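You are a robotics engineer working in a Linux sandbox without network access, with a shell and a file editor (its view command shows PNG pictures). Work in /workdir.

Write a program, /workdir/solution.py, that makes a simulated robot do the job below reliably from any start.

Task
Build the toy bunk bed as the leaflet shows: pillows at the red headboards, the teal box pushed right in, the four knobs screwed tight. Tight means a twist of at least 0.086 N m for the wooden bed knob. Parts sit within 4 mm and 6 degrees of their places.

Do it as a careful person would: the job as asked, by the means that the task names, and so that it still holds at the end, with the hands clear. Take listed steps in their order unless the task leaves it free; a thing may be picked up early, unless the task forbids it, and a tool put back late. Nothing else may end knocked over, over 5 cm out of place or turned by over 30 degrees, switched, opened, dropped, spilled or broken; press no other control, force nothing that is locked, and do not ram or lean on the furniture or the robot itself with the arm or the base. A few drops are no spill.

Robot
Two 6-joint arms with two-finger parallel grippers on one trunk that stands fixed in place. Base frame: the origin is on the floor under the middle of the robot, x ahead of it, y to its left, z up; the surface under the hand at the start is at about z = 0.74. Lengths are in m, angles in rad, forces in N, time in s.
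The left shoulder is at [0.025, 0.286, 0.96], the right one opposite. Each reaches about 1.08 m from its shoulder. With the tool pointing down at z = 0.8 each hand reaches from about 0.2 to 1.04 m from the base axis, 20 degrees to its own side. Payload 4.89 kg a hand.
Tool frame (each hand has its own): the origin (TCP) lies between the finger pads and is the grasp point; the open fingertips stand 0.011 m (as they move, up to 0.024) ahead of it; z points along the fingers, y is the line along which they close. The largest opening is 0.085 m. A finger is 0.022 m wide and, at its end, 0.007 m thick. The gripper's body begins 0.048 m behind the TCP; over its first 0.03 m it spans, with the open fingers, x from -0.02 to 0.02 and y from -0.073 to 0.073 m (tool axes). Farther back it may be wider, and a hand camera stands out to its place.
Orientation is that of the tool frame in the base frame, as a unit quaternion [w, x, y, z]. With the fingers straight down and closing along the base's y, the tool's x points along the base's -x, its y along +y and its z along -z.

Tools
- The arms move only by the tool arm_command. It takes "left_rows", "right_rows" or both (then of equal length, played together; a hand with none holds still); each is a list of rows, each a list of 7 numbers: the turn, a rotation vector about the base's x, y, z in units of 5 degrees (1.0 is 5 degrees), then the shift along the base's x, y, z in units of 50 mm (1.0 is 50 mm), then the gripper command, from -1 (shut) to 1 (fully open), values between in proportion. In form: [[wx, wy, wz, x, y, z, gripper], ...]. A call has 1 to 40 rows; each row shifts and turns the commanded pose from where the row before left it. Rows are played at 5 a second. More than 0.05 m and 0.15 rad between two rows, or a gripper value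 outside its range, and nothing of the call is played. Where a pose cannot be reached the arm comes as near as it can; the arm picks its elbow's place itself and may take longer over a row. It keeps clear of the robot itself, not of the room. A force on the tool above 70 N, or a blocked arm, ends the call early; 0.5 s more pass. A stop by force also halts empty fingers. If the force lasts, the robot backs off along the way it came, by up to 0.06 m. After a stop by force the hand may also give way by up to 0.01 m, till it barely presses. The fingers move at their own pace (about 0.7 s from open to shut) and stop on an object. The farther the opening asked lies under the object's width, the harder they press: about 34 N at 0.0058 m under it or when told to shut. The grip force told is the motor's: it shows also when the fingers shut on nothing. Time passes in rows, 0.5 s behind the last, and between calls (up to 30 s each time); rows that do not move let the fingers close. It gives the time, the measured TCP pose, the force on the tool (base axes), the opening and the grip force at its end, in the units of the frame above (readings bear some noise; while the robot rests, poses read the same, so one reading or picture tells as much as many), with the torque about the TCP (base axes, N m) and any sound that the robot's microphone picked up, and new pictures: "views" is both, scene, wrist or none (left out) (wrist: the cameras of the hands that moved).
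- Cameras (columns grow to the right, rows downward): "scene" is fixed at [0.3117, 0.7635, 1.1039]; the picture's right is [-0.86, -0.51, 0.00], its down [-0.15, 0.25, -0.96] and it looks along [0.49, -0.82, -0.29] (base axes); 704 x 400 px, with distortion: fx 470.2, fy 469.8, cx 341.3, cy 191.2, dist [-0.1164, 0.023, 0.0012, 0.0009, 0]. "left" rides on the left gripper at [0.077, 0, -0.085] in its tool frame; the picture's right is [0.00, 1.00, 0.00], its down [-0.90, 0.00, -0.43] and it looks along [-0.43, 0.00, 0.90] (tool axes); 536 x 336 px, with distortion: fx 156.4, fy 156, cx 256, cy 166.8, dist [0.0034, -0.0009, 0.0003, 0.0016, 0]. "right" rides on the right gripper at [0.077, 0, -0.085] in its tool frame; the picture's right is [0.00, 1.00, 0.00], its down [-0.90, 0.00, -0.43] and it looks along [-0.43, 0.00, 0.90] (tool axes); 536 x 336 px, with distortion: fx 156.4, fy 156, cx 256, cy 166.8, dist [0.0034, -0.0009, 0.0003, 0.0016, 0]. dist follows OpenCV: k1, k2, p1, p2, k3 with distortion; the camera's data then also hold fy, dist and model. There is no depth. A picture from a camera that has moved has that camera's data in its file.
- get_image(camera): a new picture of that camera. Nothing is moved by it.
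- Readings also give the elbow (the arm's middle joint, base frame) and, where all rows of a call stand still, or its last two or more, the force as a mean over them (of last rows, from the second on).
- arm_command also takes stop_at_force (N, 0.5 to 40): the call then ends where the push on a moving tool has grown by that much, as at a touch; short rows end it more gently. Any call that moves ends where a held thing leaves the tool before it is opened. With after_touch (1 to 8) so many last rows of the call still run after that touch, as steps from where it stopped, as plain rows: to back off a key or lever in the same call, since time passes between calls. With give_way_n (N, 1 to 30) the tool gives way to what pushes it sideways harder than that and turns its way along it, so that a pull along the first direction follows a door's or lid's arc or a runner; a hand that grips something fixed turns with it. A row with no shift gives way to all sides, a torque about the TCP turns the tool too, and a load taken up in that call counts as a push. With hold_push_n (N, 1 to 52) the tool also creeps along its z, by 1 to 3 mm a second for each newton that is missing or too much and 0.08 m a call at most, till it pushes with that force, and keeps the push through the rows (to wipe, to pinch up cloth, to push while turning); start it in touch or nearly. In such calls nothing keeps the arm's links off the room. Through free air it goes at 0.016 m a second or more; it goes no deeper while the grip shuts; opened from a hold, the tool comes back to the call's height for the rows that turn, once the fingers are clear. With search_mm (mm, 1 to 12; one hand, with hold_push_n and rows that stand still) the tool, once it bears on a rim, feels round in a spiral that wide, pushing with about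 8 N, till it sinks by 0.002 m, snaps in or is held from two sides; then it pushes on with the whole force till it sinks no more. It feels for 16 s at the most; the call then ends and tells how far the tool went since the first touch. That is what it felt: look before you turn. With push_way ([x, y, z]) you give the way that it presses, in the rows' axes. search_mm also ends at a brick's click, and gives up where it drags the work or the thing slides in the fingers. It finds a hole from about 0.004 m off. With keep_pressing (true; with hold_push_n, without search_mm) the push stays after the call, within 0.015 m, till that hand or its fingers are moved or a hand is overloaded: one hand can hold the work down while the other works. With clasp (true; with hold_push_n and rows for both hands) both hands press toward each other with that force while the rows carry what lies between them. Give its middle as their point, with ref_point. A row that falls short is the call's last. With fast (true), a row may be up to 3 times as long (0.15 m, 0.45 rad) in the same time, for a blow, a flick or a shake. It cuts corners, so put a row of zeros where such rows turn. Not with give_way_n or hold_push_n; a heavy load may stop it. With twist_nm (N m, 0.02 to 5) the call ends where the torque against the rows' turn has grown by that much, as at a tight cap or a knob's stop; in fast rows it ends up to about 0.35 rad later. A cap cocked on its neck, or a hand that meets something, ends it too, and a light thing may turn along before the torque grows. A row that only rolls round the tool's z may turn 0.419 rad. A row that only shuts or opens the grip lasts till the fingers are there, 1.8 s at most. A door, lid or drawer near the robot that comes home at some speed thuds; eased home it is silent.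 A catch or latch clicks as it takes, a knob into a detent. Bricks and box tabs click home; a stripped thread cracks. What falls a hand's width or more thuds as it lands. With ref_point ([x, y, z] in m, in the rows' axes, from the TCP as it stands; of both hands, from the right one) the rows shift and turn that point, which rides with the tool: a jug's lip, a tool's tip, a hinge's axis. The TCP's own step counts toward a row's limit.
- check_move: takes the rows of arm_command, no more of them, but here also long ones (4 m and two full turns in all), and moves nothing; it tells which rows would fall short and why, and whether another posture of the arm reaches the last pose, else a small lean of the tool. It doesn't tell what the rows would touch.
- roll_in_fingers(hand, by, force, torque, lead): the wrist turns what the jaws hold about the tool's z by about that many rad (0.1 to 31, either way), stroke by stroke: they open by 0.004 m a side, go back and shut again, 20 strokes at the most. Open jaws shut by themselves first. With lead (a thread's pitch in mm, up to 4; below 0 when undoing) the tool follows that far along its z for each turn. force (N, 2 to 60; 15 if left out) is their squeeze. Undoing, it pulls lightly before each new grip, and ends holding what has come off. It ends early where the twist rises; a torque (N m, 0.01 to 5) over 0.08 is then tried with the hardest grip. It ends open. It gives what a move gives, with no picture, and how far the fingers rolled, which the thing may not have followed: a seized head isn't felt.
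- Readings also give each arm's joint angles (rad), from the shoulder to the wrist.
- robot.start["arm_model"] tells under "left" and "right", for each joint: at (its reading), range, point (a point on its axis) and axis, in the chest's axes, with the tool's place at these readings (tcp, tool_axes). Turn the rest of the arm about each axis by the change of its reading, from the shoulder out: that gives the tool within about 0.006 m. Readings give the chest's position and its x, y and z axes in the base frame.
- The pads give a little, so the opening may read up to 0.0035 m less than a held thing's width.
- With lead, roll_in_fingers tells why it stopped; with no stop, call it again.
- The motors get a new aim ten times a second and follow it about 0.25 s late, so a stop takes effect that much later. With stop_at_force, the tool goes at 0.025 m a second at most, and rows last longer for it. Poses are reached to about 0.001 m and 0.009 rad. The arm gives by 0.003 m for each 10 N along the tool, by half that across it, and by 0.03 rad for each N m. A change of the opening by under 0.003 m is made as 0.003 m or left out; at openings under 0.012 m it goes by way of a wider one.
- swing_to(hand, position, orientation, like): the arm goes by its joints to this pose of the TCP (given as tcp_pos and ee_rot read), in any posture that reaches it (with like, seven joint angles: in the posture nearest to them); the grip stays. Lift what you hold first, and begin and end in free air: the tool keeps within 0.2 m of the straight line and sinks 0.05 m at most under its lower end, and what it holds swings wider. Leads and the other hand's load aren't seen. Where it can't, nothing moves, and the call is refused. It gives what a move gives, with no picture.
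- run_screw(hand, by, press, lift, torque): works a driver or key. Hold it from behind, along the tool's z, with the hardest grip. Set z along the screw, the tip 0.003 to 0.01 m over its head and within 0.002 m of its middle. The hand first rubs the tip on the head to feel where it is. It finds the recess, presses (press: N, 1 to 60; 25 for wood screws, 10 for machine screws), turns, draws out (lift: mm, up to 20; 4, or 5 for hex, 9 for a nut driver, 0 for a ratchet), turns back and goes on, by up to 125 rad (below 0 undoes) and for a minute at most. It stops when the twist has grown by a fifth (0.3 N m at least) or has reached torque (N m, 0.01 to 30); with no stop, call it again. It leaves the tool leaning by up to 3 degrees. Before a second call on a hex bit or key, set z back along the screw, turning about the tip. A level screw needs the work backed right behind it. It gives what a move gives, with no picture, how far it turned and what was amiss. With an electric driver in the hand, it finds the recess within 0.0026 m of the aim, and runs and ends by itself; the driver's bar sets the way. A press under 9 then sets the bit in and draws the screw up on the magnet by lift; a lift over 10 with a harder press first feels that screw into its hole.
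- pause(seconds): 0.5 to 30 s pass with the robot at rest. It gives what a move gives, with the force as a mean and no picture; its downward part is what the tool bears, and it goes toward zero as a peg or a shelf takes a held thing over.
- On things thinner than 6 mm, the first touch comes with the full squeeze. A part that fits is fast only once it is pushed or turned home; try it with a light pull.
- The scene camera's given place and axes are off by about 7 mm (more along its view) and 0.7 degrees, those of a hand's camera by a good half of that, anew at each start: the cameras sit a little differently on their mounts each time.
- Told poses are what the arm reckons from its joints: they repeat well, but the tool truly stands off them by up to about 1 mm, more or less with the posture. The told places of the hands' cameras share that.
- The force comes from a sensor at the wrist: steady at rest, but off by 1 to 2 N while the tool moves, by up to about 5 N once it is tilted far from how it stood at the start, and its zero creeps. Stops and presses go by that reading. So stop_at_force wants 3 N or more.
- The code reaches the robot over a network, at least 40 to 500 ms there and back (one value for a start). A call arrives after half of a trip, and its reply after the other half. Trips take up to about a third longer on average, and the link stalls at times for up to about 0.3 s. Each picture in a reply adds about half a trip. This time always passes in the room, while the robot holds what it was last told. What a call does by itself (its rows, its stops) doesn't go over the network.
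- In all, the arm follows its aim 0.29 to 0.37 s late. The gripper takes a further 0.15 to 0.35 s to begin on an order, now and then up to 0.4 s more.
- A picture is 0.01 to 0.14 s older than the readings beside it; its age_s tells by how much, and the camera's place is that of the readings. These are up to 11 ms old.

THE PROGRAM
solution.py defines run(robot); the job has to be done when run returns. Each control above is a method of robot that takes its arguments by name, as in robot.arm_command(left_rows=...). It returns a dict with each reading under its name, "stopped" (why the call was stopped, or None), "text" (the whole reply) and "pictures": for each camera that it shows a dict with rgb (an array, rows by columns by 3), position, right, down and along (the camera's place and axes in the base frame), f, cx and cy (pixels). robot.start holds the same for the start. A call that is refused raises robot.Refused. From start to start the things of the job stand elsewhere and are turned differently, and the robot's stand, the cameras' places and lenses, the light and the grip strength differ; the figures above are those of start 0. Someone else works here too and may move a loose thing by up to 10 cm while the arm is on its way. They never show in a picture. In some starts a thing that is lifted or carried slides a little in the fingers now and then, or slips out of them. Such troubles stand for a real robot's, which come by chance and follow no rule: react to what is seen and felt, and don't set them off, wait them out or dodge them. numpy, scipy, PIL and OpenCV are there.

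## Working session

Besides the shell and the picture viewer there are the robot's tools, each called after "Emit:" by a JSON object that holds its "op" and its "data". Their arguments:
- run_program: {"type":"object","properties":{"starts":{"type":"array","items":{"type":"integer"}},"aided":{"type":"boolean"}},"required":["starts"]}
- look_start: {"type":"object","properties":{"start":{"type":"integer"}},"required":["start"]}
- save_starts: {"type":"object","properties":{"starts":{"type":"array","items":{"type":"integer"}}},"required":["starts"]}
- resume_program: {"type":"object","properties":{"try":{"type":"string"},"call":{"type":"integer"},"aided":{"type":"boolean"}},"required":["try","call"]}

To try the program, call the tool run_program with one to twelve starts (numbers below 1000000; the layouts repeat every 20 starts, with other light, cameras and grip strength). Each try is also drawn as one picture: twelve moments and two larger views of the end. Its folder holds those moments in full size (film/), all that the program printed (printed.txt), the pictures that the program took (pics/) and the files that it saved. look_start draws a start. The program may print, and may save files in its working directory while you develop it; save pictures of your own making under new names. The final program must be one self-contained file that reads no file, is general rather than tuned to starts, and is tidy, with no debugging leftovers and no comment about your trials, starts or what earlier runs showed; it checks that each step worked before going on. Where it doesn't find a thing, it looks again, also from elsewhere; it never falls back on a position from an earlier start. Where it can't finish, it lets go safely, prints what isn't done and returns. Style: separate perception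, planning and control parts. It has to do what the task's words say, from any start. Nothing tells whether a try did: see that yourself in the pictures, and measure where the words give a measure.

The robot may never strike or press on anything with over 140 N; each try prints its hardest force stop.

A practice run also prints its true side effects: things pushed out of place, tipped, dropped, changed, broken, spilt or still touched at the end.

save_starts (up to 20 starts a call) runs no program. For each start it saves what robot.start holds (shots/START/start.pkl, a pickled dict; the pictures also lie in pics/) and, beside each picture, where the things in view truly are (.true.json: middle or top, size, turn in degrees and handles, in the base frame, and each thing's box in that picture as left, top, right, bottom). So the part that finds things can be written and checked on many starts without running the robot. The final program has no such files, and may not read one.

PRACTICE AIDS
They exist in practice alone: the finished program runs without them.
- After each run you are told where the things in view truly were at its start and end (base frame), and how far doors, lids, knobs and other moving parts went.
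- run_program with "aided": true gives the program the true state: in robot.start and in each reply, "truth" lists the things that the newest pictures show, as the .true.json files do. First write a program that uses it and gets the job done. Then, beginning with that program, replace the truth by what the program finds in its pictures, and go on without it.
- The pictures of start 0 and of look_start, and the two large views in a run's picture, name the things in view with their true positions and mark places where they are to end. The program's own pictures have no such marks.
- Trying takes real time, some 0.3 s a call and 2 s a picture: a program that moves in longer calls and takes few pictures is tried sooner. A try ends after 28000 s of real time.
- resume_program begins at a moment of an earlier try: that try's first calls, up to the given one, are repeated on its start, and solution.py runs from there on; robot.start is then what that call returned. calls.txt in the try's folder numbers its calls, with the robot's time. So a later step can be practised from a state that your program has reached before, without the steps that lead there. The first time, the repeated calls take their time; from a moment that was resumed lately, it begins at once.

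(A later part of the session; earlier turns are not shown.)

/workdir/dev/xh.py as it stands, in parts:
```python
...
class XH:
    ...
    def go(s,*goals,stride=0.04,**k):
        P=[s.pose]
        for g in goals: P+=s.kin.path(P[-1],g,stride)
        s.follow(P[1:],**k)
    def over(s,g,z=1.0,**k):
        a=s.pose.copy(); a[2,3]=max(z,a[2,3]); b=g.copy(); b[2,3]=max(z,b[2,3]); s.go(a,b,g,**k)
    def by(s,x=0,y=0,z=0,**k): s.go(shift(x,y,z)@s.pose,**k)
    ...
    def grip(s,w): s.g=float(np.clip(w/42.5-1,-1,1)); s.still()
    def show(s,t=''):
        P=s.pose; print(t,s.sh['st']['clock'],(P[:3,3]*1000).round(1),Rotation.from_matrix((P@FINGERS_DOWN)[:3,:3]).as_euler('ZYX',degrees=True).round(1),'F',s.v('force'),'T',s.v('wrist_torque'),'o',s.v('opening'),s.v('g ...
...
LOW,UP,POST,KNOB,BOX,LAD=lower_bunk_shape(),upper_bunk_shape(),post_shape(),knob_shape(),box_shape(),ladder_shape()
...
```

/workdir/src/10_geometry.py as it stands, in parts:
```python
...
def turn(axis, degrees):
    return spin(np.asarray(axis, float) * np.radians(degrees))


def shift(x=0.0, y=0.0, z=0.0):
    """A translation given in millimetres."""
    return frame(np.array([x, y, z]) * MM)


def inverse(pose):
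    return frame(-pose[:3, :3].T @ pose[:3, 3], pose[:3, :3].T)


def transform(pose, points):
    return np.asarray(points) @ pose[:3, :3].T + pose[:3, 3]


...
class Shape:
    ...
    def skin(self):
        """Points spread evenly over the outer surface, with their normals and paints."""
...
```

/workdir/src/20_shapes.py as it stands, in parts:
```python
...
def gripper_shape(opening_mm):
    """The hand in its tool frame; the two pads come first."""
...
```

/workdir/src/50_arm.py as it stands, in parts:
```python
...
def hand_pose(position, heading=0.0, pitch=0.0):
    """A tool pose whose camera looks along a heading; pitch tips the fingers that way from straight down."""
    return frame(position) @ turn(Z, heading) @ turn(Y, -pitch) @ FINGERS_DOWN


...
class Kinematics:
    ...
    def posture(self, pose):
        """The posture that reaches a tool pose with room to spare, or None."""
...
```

```bash
cd /workdir && cat src/20_shapes.py src/30_views.py
```

```text
# ======================================================================================
# The shapes of the kit and of the hand, in millimetres
#
# Bunks and mattresses: x from head to foot, y from the front to the back, z up from the underside.
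# ======================================================================================

TABLE, WHITE, WOOD, BOARD, RED, TEAL, GREEN, BLUE, YELLOW, DARK = range(10)

POST_HOLES = [(x, y) for y in (34, -34) for x in (-86, 86)]
LOWER_TOP, UPPER_TOP, RECESS_DEPTH = 43.3, 17.3, 5
POST_TENON, POST_SHOULDER, POST_LENGTH = 17.5, 101.5, 130
RAIL_PEG, LADDER_FOOT, STEP_TOP = 11, 16, 19.3
KNOB_BALL, KNOB_RADIUS = 28, 11
RACK_TOP, BOARD_TOP = 22.8, 8.8


def tray(outer, inner, bottom, floor, top, paint):
    """A floor with four walls; outer and inner are half sizes."""
    return ([block(*outer, (bottom, floor), paint)]
            + [block(outer[0], (s * inner[1], s * outer[1]), (floor, top), paint) for s in (-1, 1)]
            + [block((s * inner[0], s * outer[0]), inner[1], (floor, top), paint) for s in (-1, 1)])


def bunk_frame(bottom, top, head_top, foot_top):
    return tray((95, 43), (76, 31), bottom, top - RECESS_DEPTH, top, WHITE) + [
        block((-90, -82), 20, (top - 2, head_top), RED, 2), block((82, 90), 20, (top - 2, foot_top), WOOD, 2)]


def lower_bunk_shape():
    legs = [block((x - 9, x + 9), (y - 9, y + 9), (0, 22), WHITE) for x, y in POST_HOLES]
    guides = [block(x, 42.5, (0, 22), WHITE) for x in ((-75, -69.5), (-10.5, -5))]
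    step = block((16, 76), (-60, -43), (0, STEP_TOP), WOOD)
    holes = [square_hole(x, y, LOWER_TOP, 5.3) for x, y in POST_HOLES]
    return Shape(bunk_frame(22, LOWER_TOP, 78, 59.5) + legs + guides + [step],
                 holes + [square_hole(x, -51, STEP_TOP, 4.5) for x in (26, 66)])


def upper_bunk_shape():
    holes = [round_hole(x, y, 16, 4.5) for x, y in POST_HOLES]
    holes += [round_hole(x, y, 16, 3.25) for x, y in ((-60, -37), (0, -37), (-56, 37), (56, 37))]
    return Shape(bunk_frame(0, UPPER_TOP, 33, 33), holes)


def mattress_shape(paint):
    return Shape([block(74.5, 29.5, (0, 15.5), paint, 2.5), block((-69, -40.5), 23, (13, 22.3), WHITE, 2.5)])


def post_shape():
    dowel = lathe([(3.8, POST_SHOULDER), (3.8, POST_LENGTH - 1.5), (2.6, POST_LENGTH)], WOOD)
    return Shape([tenon(0, 4.9, (0, POST_TENON), 1.5, WOOD), block(7.9, 7.9, (POST_TENON, POST_SHOULDER), WHITE), dowel])


def rail_shape(half_span):
    pegs = [lathe([(1.9, 0), (2.9, 1.2), (2.9, RAIL_PEG)], WOOD, shift(x), 12) for x in span(half_span)]
    stiles = [block((x - 4, x + 4), 4, (RAIL_PEG, 47), GREEN) for x in span(half_span)]
    bars = [block(half_span - 4, 3.8, z, GREEN) for z in ((20.6, 26), (35, 46))]
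    return Shape(pegs + stiles + bars)


def ladder_shape():
    rungs = [block(16, 3.2, (z - 2.8, z + 2.8), WOOD) for z in range(39, 160, 23)]
    return Shape([tenon(x, 3.9, (0, 166), 1.2, RED) for x in (-20, 20)] + rungs)


def knob_shape():
    ball = [(KNOB_RADIUS * np.sin(a), KNOB_BALL + KNOB_RADIUS * np.cos(a)) for a in np.radians(range(8, 150, 15))]
    return Shape([lathe([(7.9, 0), (7.9, 21)], WOOD), lathe(ball, WOOD, sides=20)])


def box_shape():
    handle = shift(0, -36, 9.8) @ turn(X, 90)
    return Shape(tray((27.9, 35.8), (24.8, 32.7), 0, 3, 18.5, TEAL)
                 + [lathe([(r, z[0]), (r, z[1])], WOOD, handle, 12) for r, z in ((2.8, (0, 6.2)), (4.8, (6.2, 9)))])


def finger_reach(opening):
    """How far the fingertips stand ahead of the TCP: they swing forward as they close."""
    return (np.sqrt(57.5 ** 2 - (opening / MM / 2 - 5.7) ** 2) - 33) * MM


@lru_cache(maxsize=None)
def gripper_shape(opening_mm):
    """The hand in its tool frame; the two pads come first."""
    h, tip = opening_mm / 2, finger_reach(opening_mm * MM) / MM
    elbow = (np.interp(h, (0, 17.5, 42.5), (55, 61, 62)), np.interp(h, (0, 17.5, 42.5), (-63, -72, -87)))

    def plates(half_width, outline):
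        return [Solid([(x, s * y, z) for x in span(half_width) for y, z in outline], DARK) for s in (-1, 1)]

    pads = plates(11, [(h, tip), (h + 7.5, tip), (h + 7.5, tip - 38), (h, tip - 38)])
    backs = plates(8, [(h + 7, tip - 4), (h + 13, tip - 8), (h + 15, tip - 40), (h + 7, tip - 40)])
    knuckles = plates(14, [(h + 2, tip - 38), (h + 14, tip - 38), (h + 31, tip - 46), (elbow[0] + 7, elbow[1]),
                           (elbow[0] + 3, elbow[1] - 7), (30, -90), (h + 2, tip - 50)])
    links = plates(19.5, [(h + 2, tip - 40), (h + 13, tip - 40), (h + 14, tip - 48), (20, -83), (7, -80), (7, -72)])
    palm = plates(19.5, [(0, -52), (17, -52), (30, -60), (38, -76), (38, -100), (0, -100)])
    body = lathe([(24, -82), (39, -98), (39, -190)], DARK, sides=12)
    socket = block((-62, -36), 16, (-130, -88), DARK)
    camera = Solid([(x, y, z) for y in (-24, 24) for x, z in ((66, -90), (88, -80), (99, -102), (77, -113))], DARK)
    bracket = Solid([(x, y, z) for y in (-9, 9) for x, z in ((72, -98), (77, -110), (36, -135), (36, -118))], DARK)
    return Shape(pads + backs + knuckles + links + palm + [body, socket, camera, bracket])
CAMERA_MOUNT = frame((0.0768, 0, -0.0844)) @ turn(Y, -25.5) @ turn(Z, 90)


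class Camera:
    """What is learnt about one hand camera: how it really sits on its mount."""

    def __init__(self):
        self.correction = np.eye(4)


class View:
    """One picture with the means to project into it."""

    def __init__(self, picture, camera, blockers=()):
        axes = Rotation.from_matrix(np.column_stack([picture[k] for k in ("right", "down", "along")]))
        self.told = frame(picture["position"], axes.as_matrix())
        self.tool = self.told @ inverse(CAMERA_MOUNT)
        self.camera, self.blockers = camera, list(blockers)
        self.rgb = np.asarray(picture["rgb"], np.float32)
        self.focal = np.array([picture["f"], picture.get("fy", picture["f"])])
        self.centre = np.array([picture["cx"], picture["cy"]])
        self.distortion = np.asarray(picture.get("dist", np.zeros(5)), float)
        self.size = np.array(self.rgb.shape[1::-1])

    @property
    def pose(self):
        return self.told @ self.camera.correction

    def pixels(self, points):
        """The pixels of points given in the camera's frame."""
        flat = np.clip(points[..., :2] / np.maximum(points[..., 2:], 1e-4), -2.5, 2.5)
        x, y = flat[..., 0], flat[..., 1]
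        k1, k2, p1, p2, k3 = self.distortion
        r2 = x * x + y * y
        radial = 1 + r2 * (k1 + r2 * (k2 + r2 * k3))
        bent = np.stack([x * radial + 2 * p1 * x * y + p2 * (r2 + 2 * x * x),
                         y * radial + 2 * p2 * x * y + p1 * (r2 + 2 * y * y)], -1)
        return bent * self.focal + self.centre

    def project(self, points):
        return self.pixels(transform(inverse(self.pose), points))

    def rays(self, pixels):
        """Unit rays through pixels, in the camera's frame."""
        flat = ((np.asarray(pixels, float) - self.centre) / self.focal).reshape(-1, 1, 2)
        flat = cv2.undistortPoints(flat, np.eye(3), self.distortion).reshape(-1, 2)
        return unit(np.column_stack([flat, np.ones(len(flat))]))

    def on_plane(self, pixels, height):
        """Where the rays through pixels meet the level plane at a height."""
        rays, origin = self.rays(pixels) @ self.pose[:3, :3].T, self.pose[:3, 3]
        return origin + rays * (height - origin[2]) / np.minimum(rays[:, 2:], -1e-3)

    def shows(self, pixels, border=3):
        return ((pixels > border) & (pixels < self.size - 1 - border)).all(-1)

    def hidden(self, points, others=()):
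        """Which base frame points lie behind a hand or behind other (shape, pose) pairs."""
        hidden = np.zeros(len(points), bool)
        for shape, pose in [*self.blockers, *others]:
            origin = transform(inverse(pose), self.pose[:3, 3])
            offsets = transform(inverse(pose), points) - origin
            to_middle, rays = shape.middle - origin, unit(offsets)
            if (to_middle @ to_middle - (rays @ to_middle) ** 2 < shape.radius ** 2).any():
                hidden |= shape.cast(origin, rays)[0] < norm(offsets, axis=1) - 1.5 * MM
        return hidden


def sample(image, pixels):
    """Bilinear samples of an image at an array of pixels."""
    grid = np.asarray(pixels, np.float32).reshape(len(pixels), -1, 2)
    values = cv2.remap(image, grid, None, cv2.INTER_LINEAR, borderMode=cv2.BORDER_REPLICATE)
    return values.reshape(pixels.shape[:-1] + image.shape[2:])


@dataclass
class Outline:
    """Short pieces of the edges of a shape that a view should show."""
    points: np.ndarray      # middles, in the shape's frame
    pixels: np.ndarray
    along: np.ndarray       # half of each piece, in pixels
    across: np.ndarray      # unit normals in the picture
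    paints: np.ndarray      # paints behind and ahead of the normal; -1 is the background
    edge: np.ndarray
    share: np.ndarray

    def where(self, keep):
        return Outline(*(value[keep] for value in vars(self).values()))


def outline(shape, pose, view, others=(), spacing=3.0):
    """The visible edges of a shape at a pose, cut into pieces a few pixels long."""
    to_camera = inverse(view.pose) @ pose
    eye = inverse(to_camera)[:3, 3]
    ends = shape.points[shape.edges]
    facing = (shape.edge_normals * unit(eye - ends.mean(1))[:, None]).sum(2) > 0
    edges = np.flatnonzero((facing[:, 0] != facing[:, 1]) | (shape.sharp & facing.all(1)))
    lengths = norm(np.diff(view.pixels(transform(to_camera, ends[edges])), axis=1)[:, 0], axis=1)
    counts = np.where(lengths > 0.6, np.clip(np.round(lengths / spacing), 1, 60), 0).astype(int)
    edge, pieces = np.repeat(edges, counts), np.repeat(counts, counts)
    share = (np.arange(len(edge)) - np.repeat(np.cumsum(counts) - counts, counts) + 0.5) / pieces
    direction = ends[edge, 1] - ends[edge, 0]
    points = ends[edge, 0] + direction * share[:, None]
    pixels = view.pixels(transform(to_camera, points))
    along = view.pixels(transform(to_camera, points + direction / (2 * pieces[:, None]))) - pixels
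    pieces = Outline(points, pixels, along, unit(along[:, ::-1] * (1, -1)), np.zeros((len(edge), 2), int), edge, share)
    offsets = points - eye
    in_front = shape.cast(eye, unit(offsets))[0] > norm(offsets, axis=1) - np.where(shape.on_mark[edge], 4, 0.4) * MM
    pieces = pieces.where(in_front & view.shows(pixels) & (transform(to_camera, points)[:, 2] > 0.02))
    if not len(pieces.points):
        return pieces
    ranges = norm(pieces.points - eye, axis=1)
    sides, covered = [], np.zeros(len(ranges), bool)
    for side in (-1, 1):
        sides.append(shape.cast(eye, view.rays(pieces.pixels + 0.15 * side * pieces.across) @ to_camera[:3, :3]))
        beside = view.rays(pieces.pixels + 2 * side * pieces.across) * (ranges[:, None] - 5 * MM)
        covered |= view.hidden(transform(view.pose, beside), others)
    (depth_a, normal_a, paint_a), (depth_b, normal_b, paint_b) = sides
    pieces.paints = np.column_stack([paint_a, paint_b])
    crease = (paint_a == paint_b) & (paint_a >= 0) & ((normal_a * normal_b).sum(1) < 0.6)
    for side, normal in ((-1, normal_a), (1, normal_b)):
        _, further, paint = shape.cast(eye, view.rays(pieces.pixels + 2.5 * side * pieces.across) @ to_camera[:3, :3])
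        crease &= (paint == paint_a) & ((further * normal).sum(1) > 0.6)
    return pieces.where(((paint_a != paint_b) | crease) & ~covered)


def edge_profiles(view, pieces, reach):
    """Offsets along each piece's normal, the colours there and the strength of the colour step."""
    offsets = np.arange(-reach - 1, reach + 1.01, 0.5)
    grid = (pieces.pixels[:, None, None] + offsets[None, :, None, None] * pieces.across[:, None, None]
            + np.array([-0.67, 0, 0.67])[None, None, :, None] * pieces.along[:, None, None])
    colours = sample(view.rgb, grid).mean(2)
    steps = colours[:, 3:-1] - colours[:, 1:-3] + 0.5 * (colours[:, 4:] - colours[:, :-4])
    return offsets[2:-2], norm(steps, axis=2) / 2


def match_edges(view, pieces, reach):
    """For each piece, how far along its normal the picture's edge lies, and how distinct it is."""
    offsets, strength = edge_profiles(view, pieces, reach)
    inner = strength[:, 1:-1]
    peaks = (inner >= strength[:, :-2]) & (inner > strength[:, 2:])
    merit = peaks * np.sqrt(inner) * np.exp(-0.5 * (offsets[1:-1] / (0.7 * reach)) ** 2)
    rows, best = np.arange(len(merit)), merit.argmax(1) + 1
    before, peak, after = (strength[rows, best + k] for k in (-1, 0, 1))
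    found = offsets[best] + 0.25 * (after - before) / np.maximum(2 * peak - before - after, 1e-6)
    weight = (merit.max(1) > 0) * peak ** 2 / (peak ** 2 + 12.0 ** 2)
    return np.where(weight > 0, found, 0), weight


@dataclass
class Sighting:
    """A shape in a view. Its pose is a function of the numbers being fitted."""
    shape: Shape
    view: View
    place: Callable
    others: list = field(default_factory=list)


def fit(sightings, spread, reaches=(4, 3, 2, 1.5, 1.5)):
    """The numbers that lay the shapes' edges on the pictures' edges; each is 0 +- spread beforehand."""
    spread = np.asarray(spread, float)
    free = np.flatnonzero(spread)
    values = np.zeros(len(spread))
    for reach in reaches:
        slopes, misses, weights = [np.zeros((0, len(free)))], [[]], [[]]
        for seen in sightings:
            pieces = outline(seen.shape, seen.place(values), seen.view, seen.others)
            if len(pieces.points) < 3:
                continue
            miss, weight = match_edges(seen.view, pieces, reach)
            trials = [seen.place(values + 1e-3 * step) for step in np.diag(spread)[free]]
            moves = np.array([seen.view.project(transform(pose, pieces.points)) - pieces.pixels for pose in trials])
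            slopes.append((moves * pieces.across).sum(2).T / 1e-3)
            misses.append(miss)
            weights.append(weight)
        slopes, misses, weights = np.vstack(slopes), np.concatenate(misses), np.concatenate(weights)
        so_far, step = values[free] / spread[free], np.zeros(len(free))
        for tolerance in reach * np.array([1, 0.6, 0.4, 0.3, 0.25, 0.25]):
            weighted = slopes.T * (weights / (1 + ((misses - slopes @ step) / tolerance) ** 2))
            step = np.linalg.solve(weighted @ slopes + np.eye(len(free)), weighted @ misses - so_far)
        values[free] += step * spread[free]
    return values


def spreads(mm, degrees):
    """Six spreads for a shift and a turn."""
    return np.concatenate([np.broadcast_to(mm, 3) * MM, np.radians(np.broadcast_to(degrees, 3))])


def displaced(pose, twist, pivot):
    """The pose after a small shift and turn (six numbers, base axes) about its own point."""
    centre = transform(pose, pivot)
    return frame(centre + twist[:3]) @ spin(twist[3:]) @ frame(-centre) @ pose


def fit_pose(shape, pose, views, spread, others=(), reaches=(4, 3, 2, 1.5, 1.5)):
    def place(twist):
        return displaced(pose, twist, shape.middle)

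    return place(fit([Sighting(shape, view, place, others) for view in views], spread, reaches))
```

```bash
cd /workdir && cat src/50_arm.py dev/load.py dev/xh.py && echo ------- && cat solution.py
```

```text
# ======================================================================================
# Planning: the arms' reach
# ======================================================================================

FINGERS_DOWN = turn(Y, 180)
ROLL_LIMIT = 172


def hand_pose(position, heading=0.0, pitch=0.0):
    """A tool pose whose camera looks along a heading; pitch tips the fingers that way from straight down."""
    return frame(position) @ turn(Z, heading) @ turn(Y, -pitch) @ FINGERS_DOWN


@dataclass
class Posture:
    angles: np.ndarray      # swing of the shoulder, pitch and lean of the wrist, roll of the tool (degrees)
    elbow: float            # bend of the elbow (degrees)
    chain: np.ndarray       # shoulder, elbow, three wrist points and the hand's root

    @staticmethod
    def orientation(angles):
        swing, pitch, lean, roll = angles
        return turn(Z, swing) @ turn(Y, pitch) @ turn(X, lean) @ turn(Z, roll) @ FINGERS_DOWN

    def spine(self):
        """Points along the forearm and the wrist."""
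        return np.vstack([np.linspace(a, b, 6) for a, b in zip(self.chain[1:], self.chain[2:])])


class Kinematics:
    """One arm's inverse kinematics, elbow up and wrist down."""

    def __init__(self, start, side):
        chest = frame(start["chest position"], np.array(start["chest axes"]).T)
        model = start["arm_model"][side]
        base, _, _, elbow, wrist, knuckle, flange = transform(chest, model["point"])
        lateral = chest[:3, :3] @ model["axis"][1]
        tool_z = chest[:3, :3] @ np.array(model["tool_axes"])[2]
        centre = flange + tool_z * (tool_z @ (knuckle - flange))
        self.base = base
        self.upper_arm, self.forearm = norm(elbow - base), norm(wrist - elbow)
        self.offset, self.wrist = lateral @ (knuckle - base), norm(centre - knuckle)
        self.hand = norm(transform(chest, model["tcp"]) - centre)

    def posture(self, pose):
        """The posture that reaches a tool pose with room to spare, or None."""
        centre = pose[:3, 3] - self.hand * pose[:3, 2]
        across = centre - self.base
        if norm(across[:2]) < 0.22:
            return None
        swing = np.degrees(np.arctan2(across[1], across[0]) - np.arcsin(self.offset / norm(across[:2])))
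        wrist_turn = (turn(Z, -swing) @ pose @ FINGERS_DOWN)[:3, :3]
        pitch, lean, roll = np.degrees([np.arctan2(wrist_turn[0, 2], wrist_turn[2, 2]),
                                        np.arcsin(np.clip(-wrist_turn[1, 2], -1, 1)),
                                        np.arctan2(wrist_turn[1, 0], wrist_turn[1, 1])])
        outward, lateral = turn(Z, swing)[:3, :2].T
        knuckle = centre - self.wrist * (turn(Z, swing) @ turn(Y, pitch))[:3, 0]
        wrist = knuckle - self.offset * lateral
        out, up = outward @ (wrist - self.base), wrist[2] - self.base[2]
        a, b = self.upper_arm, self.forearm
        bend = np.arccos(np.clip((out * out + up * up - a * a - b * b) / (2 * a * b), -1, 1))
        shoulder = np.arctan2(out, up) - np.arctan2(b * np.sin(bend), a + b * np.cos(bend))
        fold = np.degrees(shoulder + bend) - pitch
        if not (18 < np.degrees(bend) < 152 and 25 < fold < 203 and abs(lean) < 72 and abs(roll) < ROLL_LIMIT):
            return None
        elbow = self.base + a * (np.sin(shoulder) * outward + np.cos(shoulder) * Z)
        chain = np.array([self.base, elbow, wrist, knuckle, centre, centre + 0.06 * pose[:3, 2]])
        return Posture(np.array([swing, pitch, lean, roll]), float(np.degrees(bend)), chain)

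    def path(self, start, goal, stride=0.04, stride_degrees=7.0):
        """Poses along a straight line, turning the way the wrist can."""
        first, last = self.posture(start), self.posture(goal)
        by_joints = first is not None and last is not None and norm(last.angles - first.angles) > 20
        sweep = np.abs(last.angles - first.angles).sum() if by_joints else degrees_between(start, goal)
        count = int(max(1, np.ceil(distance(start, goal) / stride), np.ceil(sweep / stride_degrees)))
        poses = []
        for share in np.arange(1, count + 1) / count:
            if by_joints:
                rotation = Posture.orientation(first.angles + share * (last.angles - first.angles))
            else:
                rotation = spin(share * rotvec_between(start, goal)) @ start
            poses.append(frame(start[:3, 3] + share * (goal[:3, 3] - start[:3, 3]), rotation[:3, :3]))
        return poses
import glob,pickle,time,sys,os
for _f in sorted(f[9:] for f in glob.glob('/workdir/src/*.py')):
    exec(compile(open('/workdir/'+_f).read(),_f,'exec'))
np.set_printoptions(precision=3,suppress=True,linewidth=170)
def qpose(st,h):
    q=st[h+'_ee_rot']; return frame(st[h+'_tcp_pos'],Rotation.from_quat([*q[1:],q[0]]).as_matrix())
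def loadlog(run):
    cams={'left':Camera(),'right':Camera()}; V={}
    for l in pickle.load(open(f'/workdir/runs/{run}/log.pkl','rb')):
        v=View(l['pic'],cams[l['hand']],[(gripper_shape(round(l['st'][h+'_opening']*1000)),qpose(l['st'],h)) for h in cams]); v.st=l['st']; v.truth=l['truth']; v.name=l['name']; v.hand=l['hand']; V[l['name']]=v
    return V,cams
def truthpose(t,shape):
    return frame(t['centre'])@turn(Z,t['yaw'])@frame(-shape.middle)
def overlay(view,shape,pose,sc=4,others=(),pad=12,found=True,size=None):
    o=outline(shape,pose,view,others)
    px=view.project(transform(pose,shape.corners)); lo=np.clip(px.min(0)-pad,0,view.size-2).astype(int); hi=np.clip(px.max(0)+pad,lo+2,view.size).astype(int)
    if size: sc=min(size[0]/(hi-lo)[0],size[1]/(hi-lo)[1],8)
    im=cv2.resize(view.rgb[lo[1]:hi[1],lo[0]:hi[0],::-1].astype(np.uint8),None,fx=sc,fy=sc,interpolation=cv2.INTER_CUBIC)
    P=lambda p:tuple(np.round(((p-lo+0.5)*sc-0.5)*16).astype(int))
    for p,a in zip(o.pixels,o.along): cv2.line(im,P(p-a*.5),P(p+a*.5),(255,0,255),1,cv2.LINE_AA,4)
    cv2.putText(im,getattr(view,'name',''),(3,12),0,0.4,(0,0,255),1)
    return im
def sheet(ims,path,width=1500):
    rows=[[]]
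    for m in ims:
        if sum(k.shape[1] for k in rows[-1])+m.shape[1]>width and rows[-1]: rows.append([])
        rows[-1].append(m)
    rows=[np.hstack([cv2.copyMakeBorder(m,0,max(k.shape[0] for k in r)-m.shape[0],0,2,0) for m in r]) for r in rows]
    W=max(r.shape[1] for r in rows)
    cv2.imwrite(path,np.vstack([cv2.copyMakeBorder(r,0,2,0,W-r.shape[1],0) for r in rows]))
exec(open('/workdir/dev/load.py').read())
class XH:
    """experiment hand"""
    LOG=[]
    def __init__(s,robot,side,shared):
        s.r=robot; s.side=side; s.sh=shared; s.kin=Kinematics(pickle.load(open('/workdir/shots/0/start.pkl','rb')),side); s.cam=Camera()
        s.g=-1 if s.v('grasp_force')>10 else min(1,s.v('opening')/0.0425-1); s.seen=None
    def v(s,k): return s.sh['st'][s.side+'_'+k]
    @property
    def pose(s): return qpose(s.sh['st'],s.side)
    def call(s,fn,**k):
        st=s.sh['st']=getattr(s.r,fn)(**k)
        ex=[l for l in st['text'].split('\n') if not l.startswith(('left_','right_','chest','clock','left joints','right joints'))]
        if ex: print('    >',' | '.join(ex).replace('the force on the tool changed by as much as was asked','FORCE').replace("; the commanded pose now lies on the row's line, as far along as the tool got",'')[:420])
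        return st
    def rows(s,rows,**k): return s.call('arm_command',**{s.side+'_rows':[[float(x) for x in r] for r in rows]},**k)
    def follow(s,poses,start=None,**k):
        P=[s.pose if start is None else start]+poses
        rows=[[*np.degrees(rotvec_between(a,b))/5,*(b-a)[:3,3]/0.05,s.g] for a,b in zip(P,P[1:])]
        for i in range(0,len(rows),40):
            if s.rows(rows[i:i+40],**k)['stopped']: break
    def go(s,*goals,stride=0.04,**k):
        P=[s.pose]
        for g in goals: P+=s.kin.path(P[-1],g,stride)
        s.follow(P[1:],**k)
    def over(s,g,z=1.0,**k):
        a=s.pose.copy(); a[2,3]=max(z,a[2,3]); b=g.copy(); b[2,3]=max(z,b[2,3]); s.go(a,b,g,**k)
    def by(s,x=0,y=0,z=0,**k): s.go(shift(x,y,z)@s.pose,**k)
    def still(s,n=1,**k): return s.rows([[0]*6+[s.g]]*n,**k)
    def grip(s,w): s.g=float(np.clip(w/42.5-1,-1,1)); s.still()
    def show(s,t=''):
        P=s.pose; print(t,s.sh['st']['clock'],(P[:3,3]*1000).round(1),Rotation.from_matrix((P@FINGERS_DOWN)[:3,:3]).as_euler('ZYX',degrees=True).round(1),'F',s.v('force'),'T',s.v('wrist_torque'),'o',s.v('opening'),s.v('grasp_force'))
    def pic(s,name=''):
        r=s.r.get_image(camera=s.side); P=r['pictures'][s.side]; st=s.sh['st']
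        v=View(P,s.cam,[(gripper_shape(round(st[h+'_opening']*1000)),qpose(st,h)) for h in('left','right')]); v.name=name; v.truth=r.get('truth')
        XH.LOG.append(dict(name=name or str(len(XH.LOG)),hand=s.side,pic=P,truth=r.get('truth'),st={k:x for k,x in st.items() if k not in('pictures','text')}))
        pickle.dump(XH.LOG,open('log.pkl','wb')); return v
    def eye(s,target,heading,pitch,dist,z=0.97,name=''):
        R=hand_pose((0,0,0),heading,pitch); P=moved(R,np.array(target)-R[:3,:3]@(dist*np.array([-0.2,0,0.98])+CAMERA_MOUNT[:3,3]))
        s.over(P,z); s.still(); return s.pic(name)
def hands(robot):
    sh={'st':robot.start if 'left_tcp_pos' in robot.start else robot.pause(seconds=0.5)}; return XH(robot,'left',sh),XH(robot,'right',sh)
def tp(v,name,shape,k=0): return truthpose([t for t in v.truth if name in t['name']][k],shape)
def ps(P): return f'{(P[:3,3]*1000).round(2)} yaw {yaw_of(P):.2f} tilt {tilt_of(P):.2f}'
def calib(h,views,shape,P):
    for reaches in((8,6,4,3,2),(2,1.5,1.5)):
        c=h.cam.correction
        x=fit([Sighting(shape,v,lambda x,v=v:v.pose@inverse(nudged(v.pose,x[6:]))@displaced(P,x[:6],shape.middle)) for v in views],np.r_[spreads((10,10,5),(0.01,0.01,5)),spreads(5,0.5)],reaches)
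        P=displaced(P,x[:6],shape.middle); h.cam.correction=nudged(c,x[6:])
    print('calib',h.side,h.cam.correction[:3,3]*1000,np.degrees(rotvec_between(np.eye(4),h.cam.correction)),ps(P)); return P
LOW,UP,POST,KNOB,BOX,LAD=lower_bunk_shape(),upper_bunk_shape(),post_shape(),knob_shape(),box_shape(),ladder_shape()
FLAT=spreads((10,10,3),(0,0,5))
-------
exec(open('/workdir/dev/xh.py').read())
def run(robot):
    L,R=hands(robot)
    L.cam.correction,R.cam.correction=pickle.load(open('/workdir/dev/cam9.pkl','rb'))
    P=frame((0.4754,0.1276,0.7394))@turn(Z,-91.8); M=mattress_shape(BLUE)
    oth=lambda:[(M,P@shift(z=38.3))]+[(POST,P@shift(*h,LOWER_TOP-POST_TENON)) for h in POST_HOLES]
    tr=lambda v,*n:[(t['centre'],t['yaw'],t['tilt']) for t in v.truth if any(k in t['name'] for k in n)]
    R.grip(0); R.over(P@hand_pose((-0.04,-0.095,0.029),90,25),0.97); R.show('behind')
    L.grip(0); L.over(P@hand_pose((-0.04,0.068,0.045),-90+0.01,25)@turn(Z,180),0.97); L.show('backstop')
    v=R.pic('before'); print(tr(v,'box','lower')); L.pic('backview')
    R.by(x=30,stride=0.003,stop_at_force=4); R.show('p')
    for k in range(6): R.rows([[0,0,0,0.04,0,0,R.g]]); R.show('p'); print('    L',L.v('tcp_pos'),L.v('force'))
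    R.rows([[0,0,0,-0.2,0,0,R.g]]*3); v=R.pic('after'); print(tr(v,'box','lower'))
    L.by(x=10); L.by(z=200); v=R.pic('after'); R.by(z=200)
    P=fit_pose(LOW,P,[v],FLAT,oth(),(8,6,4,3,2,1.5)); B=fit_pose(BOX,P@shift(-40,-7,0),[v],spreads((3,3,0.3),(0,0,1)),[(LOW,P)]); print('box in bed',ps(inverse(P)@B))
    R.over(hand_pose((0.47,-0.08,0.91),90,50),0.99)
    L.grip(85)
    v=L.eye((0.731,0.357,0.76),0,0,0.16,0.99); U=fit_pose(UP,tp(v,'upper',UP),[v],FLAT); print('upper',ps(U))
    G=hand_pose((-0.086,0,0.0435),90)
    L.grip(22); L.go(shift(z=40)@U@G,U@G); L.show('at'); L.grip(0); L.show('shut'); L.by(z=30,stride=0.01); L.still(4); L.show('up')
    slot=P@shift(z=LOWER_TOP-POST_TENON+POST_SHOULDER)
    L.over(slot@shift(z=45)@G,0.97); L.still(); v=L.pic('uheld'); v2=R.pic('uheldR'); print(tr(v,'upper','post'))
    for vv in (v2,v):
        Q=fit_pose(UP,v.tool@inverse(G),[vv],spreads(3,3)); print('in hand',ps(G@inverse(v.tool)@Q))
        P2=fit_pose(LOW,P,[vv],FLAT,oth()+[(UP,Q)]); print('bed',ps(P2),'rel',ps(inverse(P2)@Q))
    G=inverse(Q)@v.tool; slot=P2@shift(z=LOWER_TOP-POST_TENON+POST_SHOULDER)
    L.go(slot@shift(z=33)@G); L.show('above'); print('expected',(slot@G)[:3,3]*1000); R.pic('uabove')
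    for k in range(3): L.go(moved(L.pose,Z*((slot@G)[2,3]-0.004-L.pose[2,3])),stop_at_force=4,stride=0.003); L.show('down')
    v=R.pic('udown'); print(tr(v,'upper','post'))
```

View /workdir/start0/pics/000_scene.png

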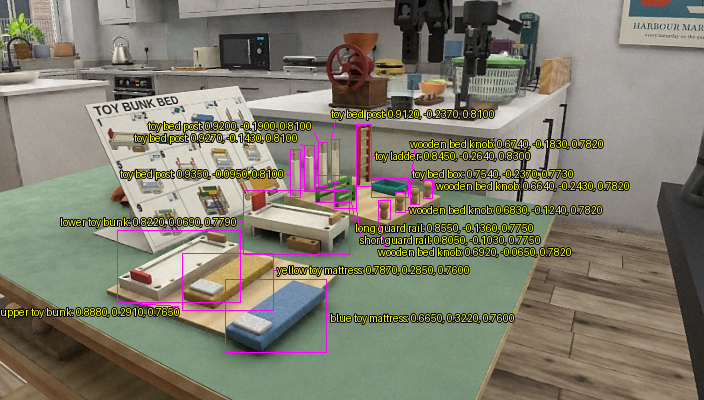

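```bash
cd /workdir && tail -12 runs/008_start9/calls.txt; tail -30 runs/008_start9/printed.txt | cut -c1-250; ls runs/008_start9 runs/008_start9/film; cat shots/9/pics/000_left.true.json | head -c 2500
```

```text
175 319.8 s arm_command
176 321.2 s arm_command
177 330.1 s arm_command
178 331.3 s arm_command
179 332.3 s arm_command
180 332.6 s get_image
181 332.9 s get_image
182 334.2 s arm_command
183 351.9 s arm_command
184 353.3 s arm_command
185 354.5 s arm_command
186 354.8 s get_image
up 236.0 [513.6 212.7 868.1] [ -1.9 -20.   -0. ] F [0.5, -0.3, 0.6] T [0.05, 0.09, 0.02] o 0.016 34.0
down 238.2 [513.4 213.2 865.2] [ -2.  -20.4   0. ] F [-1.9, -4.2, 21.6] T [-0.18, 0.19, 0.02] o 0.016 33.9
up 240.1 [513.6 213.2 865.3] [ -1.8 -20.2  -0.1] F [0.2, -1.3, 4.7] T [-0.02, 0.07, 0.05] o 0.016 33.5
at 248.8 [766.2 -94.2 844.1] [ -5.5 -19.9   0. ] F [0.7, 0.1, 1.1] T [0.01, 0.14, 0.02] o 0.0256 0.0
in hand [ 0.65  1.71 -0.27] yaw 0.30 tilt 0.95
bed [475.68 128.5  739.12] yaw -91.68 tilt 0.00
expected [507.135  41.536 864.917]
above 258.8 [509.1  41.8 885.6] [ -1.9 -20.2  -0. ] F [0.9, -0.1, 1.2] T [0.02, 0.17, 0.02] o 0.016 33.4
    > the right tool went since the first touch: [-0.0041, -0.0024, -0.0486]
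searched 271.8 [504.9  39.5 834.5] [ -1.8 -22.8   0.2] F [-0.6, 1.8, 25.5] T [-0.05, 0.16, -0.02] o 0.016 33.6
22.881422996520996
bed [475.1  127.55 739.18] yaw -92.26 tilt 0.00
at 280.3 [ 761.4 -142.1  850. ] [-6.  -9.9 -0.2] F [0.6, -0.4, 1.0] T [0.06, 0.1, 0.03] o 0.0276 0.1
in hand [0.75 0.89 0.56] yaw -0.16 tilt 0.72
bed [475.6  127.28 739.33] yaw -92.23 tilt 0.00
expected [444.968 214.541 871.134]
above 290.9 [445.1 216.9 890.9] [ -2.4 -10.2   0.1] F [0.2, 0.1, 0.8] T [0.01, 0.05, 0.02] o 0.016 33.3
    > the right tool went since the first touch: [-0.0024, -0.0037, -0.0424] | stopped in row 1 (right hand): it sank and bears again, or is held from two sides; the commanded pose is now the measured one
searched 303.6 [442.6 212.9 846.2] [ -2.4 -11.1  -0.1] F [1.2, -0.1, 2.7] T [0.01, 0.22, 0.02] o 0.016 33.9
20.452715158462524
bed [475.38 126.51 739.26] yaw -91.65 tilt 0.00
at 318.3 [ 759.4 -190.4  849.3] [174.4   0.1   0.1] F [0.4, 0.2, 0.7] T [-0.04, 0.06, 0.0] o 0.0276 0.0
in hand [ 0.72 -0.87 -1.69] yaw 0.44 tilt 0.47
bed [475.03 127.01 739.55] yaw -91.66 tilt 0.00
expected [438.545  42.029 871.354]
above 334.2 [438.9  42.7 891.5] [-1.8 -0.2  0. ] F [0.5, 0.1, 0.7] T [-0.01, 0.07, 0.01] o 0.016 33.3
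    > the right tool went since the first touch: [-0.0033, -0.0002, -0.0412] | stopped in row 1 (right hand): it sank and bears again, or is held from two sides; the commanded pose is now the measured one
searched 351.9 [435.9  42.6 847.2] [-1.9 -0.7 -0.1] F [0.7, -0.3, 3.5] T [0.01, 0.14, 0.02] o 0.016 34.1
32.75122141838074
bed [475.63 128.58 739.07] yaw -91.70 tilt 0.00
runs/008_start9:
calls.txt
film
film.png
log.pkl
pics
printed.txt
solution.py

runs/008_start9/film:
00_116s.png
01_130s.png
02_138s.png
03_157s.png
04_175s.png
05_200s.png
06_211s.png
07_235s.png
08_272s.png
09_304s.png
10_320s.png
11_355s.png
{"time_s": 0.0, "things": [{"name": "lower toy bunk", "centre": [0.611, 0.094, 0.779], "size": [0.19, 0.103, 0.078], "yaw": -173.0, "tilt": 0, "foot_top_z": [0.74, 0.818], "box": [191, 120, 239, 195]}, {"name": "upper toy bunk", "centre": [0.731, 0.356, 0.765], "size": [0.19, 0.086, 0.033], "yaw": -88.0, "tilt": 0, "foot_top_z": [0.749, 0.782], "box": [277, 178, 342, 205]}, {"name": "blue toy mattress", "centre": [0.515, 0.303, 0.76], "size": [0.149, 0.059, 0.023], "yaw": 63.0, "tilt": 0, "foot_top_z": [0.749, 0.772], "box": [268, 96, 330, 144]}, {"name": "yellow toy mattress", "centre": [0.63, 0.353, 0.76], "size": [0.149, 0.059, 0.023], "yaw": -88.0, "tilt": 0, "foot_top_z": [0.749, 0.772], "box": [285, 151, 340, 173]}, {"name": "toy bed post", "centre": [0.771, -0.047, 0.81], "size": [0.016, 0.016, 0.13], "yaw": -96.0, "tilt": 0, "foot_top_z": [0.745, 0.875], "box": [173, 201, 185, 210]}, {"name": "toy bed post", "centre": [0.767, -0.095, 0.81], "size": [0.016, 0.016, 0.13], "yaw": -96.0, "tilt": 0, "foot_top_z": [0.745, 0.875], "box": [144, 199, 170, 229]}, {"name": "toy bed post", "centre": [0.762, -0.142, 0.81], "size": [0.016, 0.016, 0.13], "yaw": -96.0,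 "tilt": 0, "foot_top_z": [0.745, 0.875], "box": [125, 198, 155, 227]}, {"name": "toy bed post", "centre": [0.757, -0.19, 0.81], "size": [0.016, 0.016, 0.13], "yaw": -96.0, "tilt": 0, "foot_top_z": [0.745, 0.875], "box": [106, 197, 140, 227]}, {"name": "long guard rail", "centre": [0.695, -0.092, 0.775], "size": [0.12, 0.008, 0.047], "yaw": -96.0, "tilt": 0, "foot_top_z": [0.752, 0.799], "box": [134, 179, 183, 192]}, {"name": "short guard rail", "centre": [0.642, -0.062, 0.775], "size": [0.068, 0.008, 0.047], "yaw": -96.0, "tilt": 0, "foot_top_z": [0.752, 0.799], "box": [149, 164, 180, 174]}, {"name": "toy ladder", "centre": [0.692, -0.221, 0.83], "size": [0.048, 0.008, 0.166], "yaw": -96.0, "tilt": 0, "foot_top_z": [0.747, 0.913], "box": [54, 179, 128, 218]}, {"name": "toy bed box", "centre": [0.599, -0.198, 0.773], "size": [0.056, 0.081, 0.02], "yaw": -96.0, "tilt": 0, "foot_top_z": [0.763, 0.782], "box": [96, 139, 129, 169]}, {"name": "wooden bed knob", "centre": [0.528, -0.03, 0.782], "size": [0.022, 0.022, 0.039], "yaw": -96.0, "tilt": 0, "foot_top_z": [0.763, 0.802], "box": [160, 124, 174, 134]}, {"name": "wooden bed knob", "centre": [0.522, -0.09, 0.782], "size": [0.022, 0.022, 0.039], "yaw": -96.0, "tilt": 0, "foot_top_z": [0.763, 0.802], "box": [133, 121, 150, 130]}, {"name": "wooden bed kno
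```

```bash
cd /workdir && python3 - <<'E'
s=open('solution.py').read()
s=s.replace("    R.grip(0); R.over(P@hand_pose((-0.04,-0.095,0.029),90,25),0.97); R.show('behind')",
"    R.by(z=100); R.grip(0); g=P@hand_pose((-0.04,-0.095,0.029),90,25); R.over(shift(z=60)@g,0.99); R.go(g,stride=0.015); R.show('behind')")
s=s.replace("    L.grip(0); L.over(P@hand_pose((-0.04,0.068,0.045),-90+0.01,25)@turn(Z,180),0.97); L.show('backstop')",
"    g=P@hand_pose((0.0,0.075,0.052),90,-25); print(L.kin.posture(g)); L.by(z=130); L.grip(0); L.over(shift(z=120)@g,0.99); L.go(g,stride=0.01); L.show('near'); L.by(x=-20,stride=0.003,stop_at_force=3) if 0 else L.by(x=-9,stride=0.003); L.show('backstop')")
open('solution.py','w').write(s)
E
cat > /tmp/c.py <<'E'
exec(open('/workdir/dev/xh.py').read())
g=gripper_shape(0)
for name,G in (('R',hand_pose((-0.04,-0.095,0.029),90,25)),('R2',hand_pose((-0.04,-0.075,0.029),90,25)),('L',hand_pose((0.0,0.075,0.052),90,-25)),('L2',hand_pose((0.0,0.066,0.052),90,-25))):
    p=transform(G,g.skin[0])
    print(name,LOW.gap(p).min(),[POST.gap(transform(inverse(shift(*h,25.8)),p)).min().round(4) for h in POST_HOLES],p[:,2].min(), BOX.gap(transform(shift(40,7,0),p)).min())
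E
python3 /tmp/c.py
```

```text
R 0.0319455915272698 [np.float64(0.101), np.float64(0.105), np.float64(0.0361), np.float64(0.0657)] 0.003495973428072837 0.02294559152726979
R2 0.011945591527269796 [np.float64(0.081), np.float64(0.0967), np.float64(0.0221), np.float64(0.0563)] 0.003495973428072837 0.0029455915272697947
L 0.01230566288950289 [np.float64(0.0372), np.float64(0.0366), np.float64(0.0562), np.float64(0.0549)] 0.025473022952176325 0.026505662889502894
L2 0.003305662889502896 [np.float64(0.0322), np.float64(0.0329), np.float64(0.0541), np.float64(0.0541)] 0.025473022952176325 0.0175056628895029
```

```bash
cd /workdir && sed -i 's/(0.0,0.075,0.052)/(-0.04,0.075,0.052)/; s/(0.0,0.066,0.052)/(-0.04,0.063,0.052)/' /tmp/c.py solution.py && sed -i 's/L.by(x=-20,stride=0.003,stop_at_force=3) if 0 else L.by(x=-9,stride=0.003)/L.by(x=-11,stride=0.003)/' solution.py && python3 /tmp/c.py
```

```text
R 0.0319455915272698 [np.float64(0.101), np.float64(0.105), np.float64(0.0361), np.float64(0.0657)] 0.003495973428072837 0.02294559152726979
R2 0.011945591527269796 [np.float64(0.081), np.float64(0.0967), np.float64(0.0221), np.float64(0.0563)] 0.003495973428072837 0.0029455915272697947
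L 0.01230566288950289 [np.float64(0.0197), np.float64(0.0567), np.float64(0.0547), np.float64(0.0941)] 0.025473022952176325 0.026505662889502894
L2 0.00030566288950289316 [np.float64(0.0167), np.float64(0.0563), np.float64(0.043), np.float64(0.0867)] 0.025473022952176325 0.01729357518636822
```

Emit:
{"op": "resume_program", "data": {"try": "008_start9", "call": 186, "aided": true}}

```text
start 9: the program ran to its end; ended at 437 s after 45 calls; force stops 0; side effects: bb upper is still touched; picture: runs/010_start9/film.png
truly, at the start (base frame, m): lower toy bunk middle [0.611, 0.094, 0.779], turned -173.0 degrees; upper toy bunk middle [0.731, 0.356, 0.765], turned -88.0 degrees; blue toy mattress middle [0.515, 0.303, 0.76], turned 63.0 degrees; yellow toy mattress middle [0.63, 0.353, 0.76], turned -88.0 degrees; toy bed post middle [0.771, -0.047, 0.81], turned -96.0 degrees; toy bed post middle [0.767, -0.095, 0.81], turned -96.0 degrees; toy bed post middle [0.762, -0.142, 0.81], turned -96.0 degrees; toy bed post middle [0.757, -0.19, 0.81], turned -96.0 degrees; long guard rail middle [0.695, -0.092, 0.775], turned -96.0 degrees; short guard rail middle [0.642, -0.062, 0.775], turned -96.0 degrees; toy ladder middle [0.692, -0.221, 0.83], turned -96.0 degrees; toy bed box middle [0.599, -0.198, 0.773], turned -96.0 degrees; wooden bed knob middle [0.528, -0.03, 0.782], turned -96.0 degrees; wooden bed knob middle [0.522, -0.09, 0.782], turned -96.0 degrees; wooden bed knob middle [0.516, -0.15, 0.782], turned -96.0 degrees; wooden bed knob middle [0.51, -0.209, 0.782], turned -96.0 degrees
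truly, at the end (base frame, m): lower toy bunk middle [0.469, 0.128, 0.779], turned -91.0 degrees; upper toy bunk middle [0.477, 0.129, 0.885], turned -91.0 degrees; blue toy mattress middle [0.477, 0.128, 0.79], turned -91.0 degrees; yellow toy mattress middle [0.63, 0.354, 0.76], turned -89.0 degrees; toy bed post middle [0.513, 0.213, 0.831], turned -91.0 degrees; toy bed post middle [0.509, 0.041, 0.831], turned -91.0 degrees; toy bed post middle [0.445, 0.214, 0.831], turned -92.0 degrees; toy bed post middle [0.441, 0.043, 0.831], turned 89.0 degrees; long guard rail middle [0.695, -0.092, 0.775], turned -96.0 degrees; short guard rail middle [0.642, -0.062, 0.775], turned -96.0 degrees; toy ladder middle [0.692, -0.221, 0.83], turned -96.0 degrees; toy bed box middle [0.468, 0.168, 0.75], turned -91.0 degrees; wooden bed knob middle [0.528, -0.03, 0.782], turned -96.0 degrees; wooden bed knob middle [0.522, -0.09, 0.782], turned -96.0 degrees; wooden bed knob middle [0.51, -0.209, 0.782], turned -96.0 degrees; drilled toy board middle [0.64, -0.132, 0.751], turned -96.0 degrees
 0.24, 0.04] o 0.0 23.9
    L [0.5421, 0.1646, 0.7915] [1.7, -1.4, -0.5]
p 386.2 [409.6 171.7 768.5] [ -1.5 -24.8  -0.1] F [-5.5, -0.4, 2.0] T [0.08, 0.25, 0.04] o 0.0 24.1
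    L [0.543, 0.1644, 0.7914] [3.9, -1.3, -0.7]
p 387.3 [410.9 172.2 768.6] [ -1.5 -24.7  -0.3] F [-8.0, -0.6, 1.9] T [0.07, 0.26, 0.02] o 0.0 23.8
    L [0.5441, 0.1646, 0.7918] [6.1, -1.5, -0.9]
p 388.3 [411.8 171.9 768.4] [ -1.4 -24.7  -0.2] F [-9.8, 1.0, 2.1] T [0.05, 0.28, 0.03] o 0.0 23.5
    L [0.5448, 0.1645, 0.7921] [7.8, -1.5, -1.0]
p 389.3 [412.9 172.1 768.5] [ -1.4 -24.6  -0.2] F [-12.6, 0.3, 2.3] T [0.04, 0.29, 0.02] o 0.0 24.1
    L [0.5455, 0.1644, 0.7927] [9.8, -1.8, -0.8]
p 390.4 [414.2 172.2 768.5] [ -1.4 -24.4  -0.2] F [-14.7, 1.7, 2.7] T [0.01, 0.36, 0.03] o 0.0 24.4
    L [0.5465, 0.1645, 0.7932] [11.9, -2.0, 0.4]
[([0.469, 0.128, 0.779], -91.0, 0), ([0.468, 0.168, 0.75], -91.0, 0)]
box in bed [-42.04  -6.86   0.02] yaw -0.11 tilt 0.00
upper [731.12 357.99 748.12] yaw -88.86 tilt 0.00
at 418.5 [729.8 443.6 792. ] [0.7 0.1 0.3] F [-0.1, 0.0, 0.7] T [0.01, 0.0, -0.01] o 0.022 0.1
shut 420.1 [730.  443.8 791.6] [0.8 0.1 0.3] F [-0.2, 0.0, 1.3] T [-0.08, 0.09, 0.01] o 0.008 33.9
up 423.6 [730.  444.2 822. ] [ 0.7 -0.1  0.3] F [-0.5, -0.1, -1.4] T [0.14, -0.04, -0.02] o 0.008 34.0
[([0.478, 0.127, 0.928], -91.0, 0), ([0.513, 0.213, 0.831], -91.0, 0), ([0.509, 0.041, 0.831], -91.0, 0), ([0.445, 0.214, 0.831], -91.0, 0), ([0.441, 0.043, 0.831], 89.0, 0)]
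in hand [ 0.52 -0.22 -0.13] yaw -0.18 tilt 0.38
bed [477.1  129.02 739.39] yaw -91.24 tilt 0.00 rel [  2.03   0.85 172.19] yaw 0.37 tilt 0.52
in hand [-0.04 -0.93 -0.24] yaw -0.16 tilt 0.32
bed [477.41 129.1  738.61] yaw -91.11 tilt 0.00 rel [  1.56  -0.18 172.85] yaw 0.26 tilt 0.29
above 430.3 [480.2 215.4 942.2] [-1.1 -0.  -0.2] F [-0.8, -0.1, -0.9] T [0.12, -0.11, -0.01] o 0.008 33.6
expected [479.832 215.265 909.19 ]
    > stopped in row 13 (left hand): FORCE
down 434.0 [479.9 215.3 911.3] [-1.1 -0.  -0.2] F [-0.3, -0.4, 1.0] T [0.12, -0.11, -0.02] o 0.008 33.7
    > stopped in row 3 (left hand): FORCE
down 435.4 [479.9 215.3 911.3] [-1.1 -0.  -0.2] F [-0.2, -0.1, 1.1] T [0.09, -0.09, -0.01] o 0.008 33.6
    > stopped in row 3 (left hand): FORCE
down 436.6 [479.9 215.2 911.3] [-1.1 -0.  -0.2] F [-0.3, -0.2, 1.0] T [0.1, -0.11, -0.02] o 0.008 33.6
[([0.477, 0.129, 0.885], -91.0, 0), ([0.513, 0.213, 0.831], -91.0, 0), ([0.509, 0.041, 0.831], -91.0, 0), ([0.445, 0.214, 0.831], -92.0, 0), ([0.441, 0.043, 0.831], 89.0, 0)]
```

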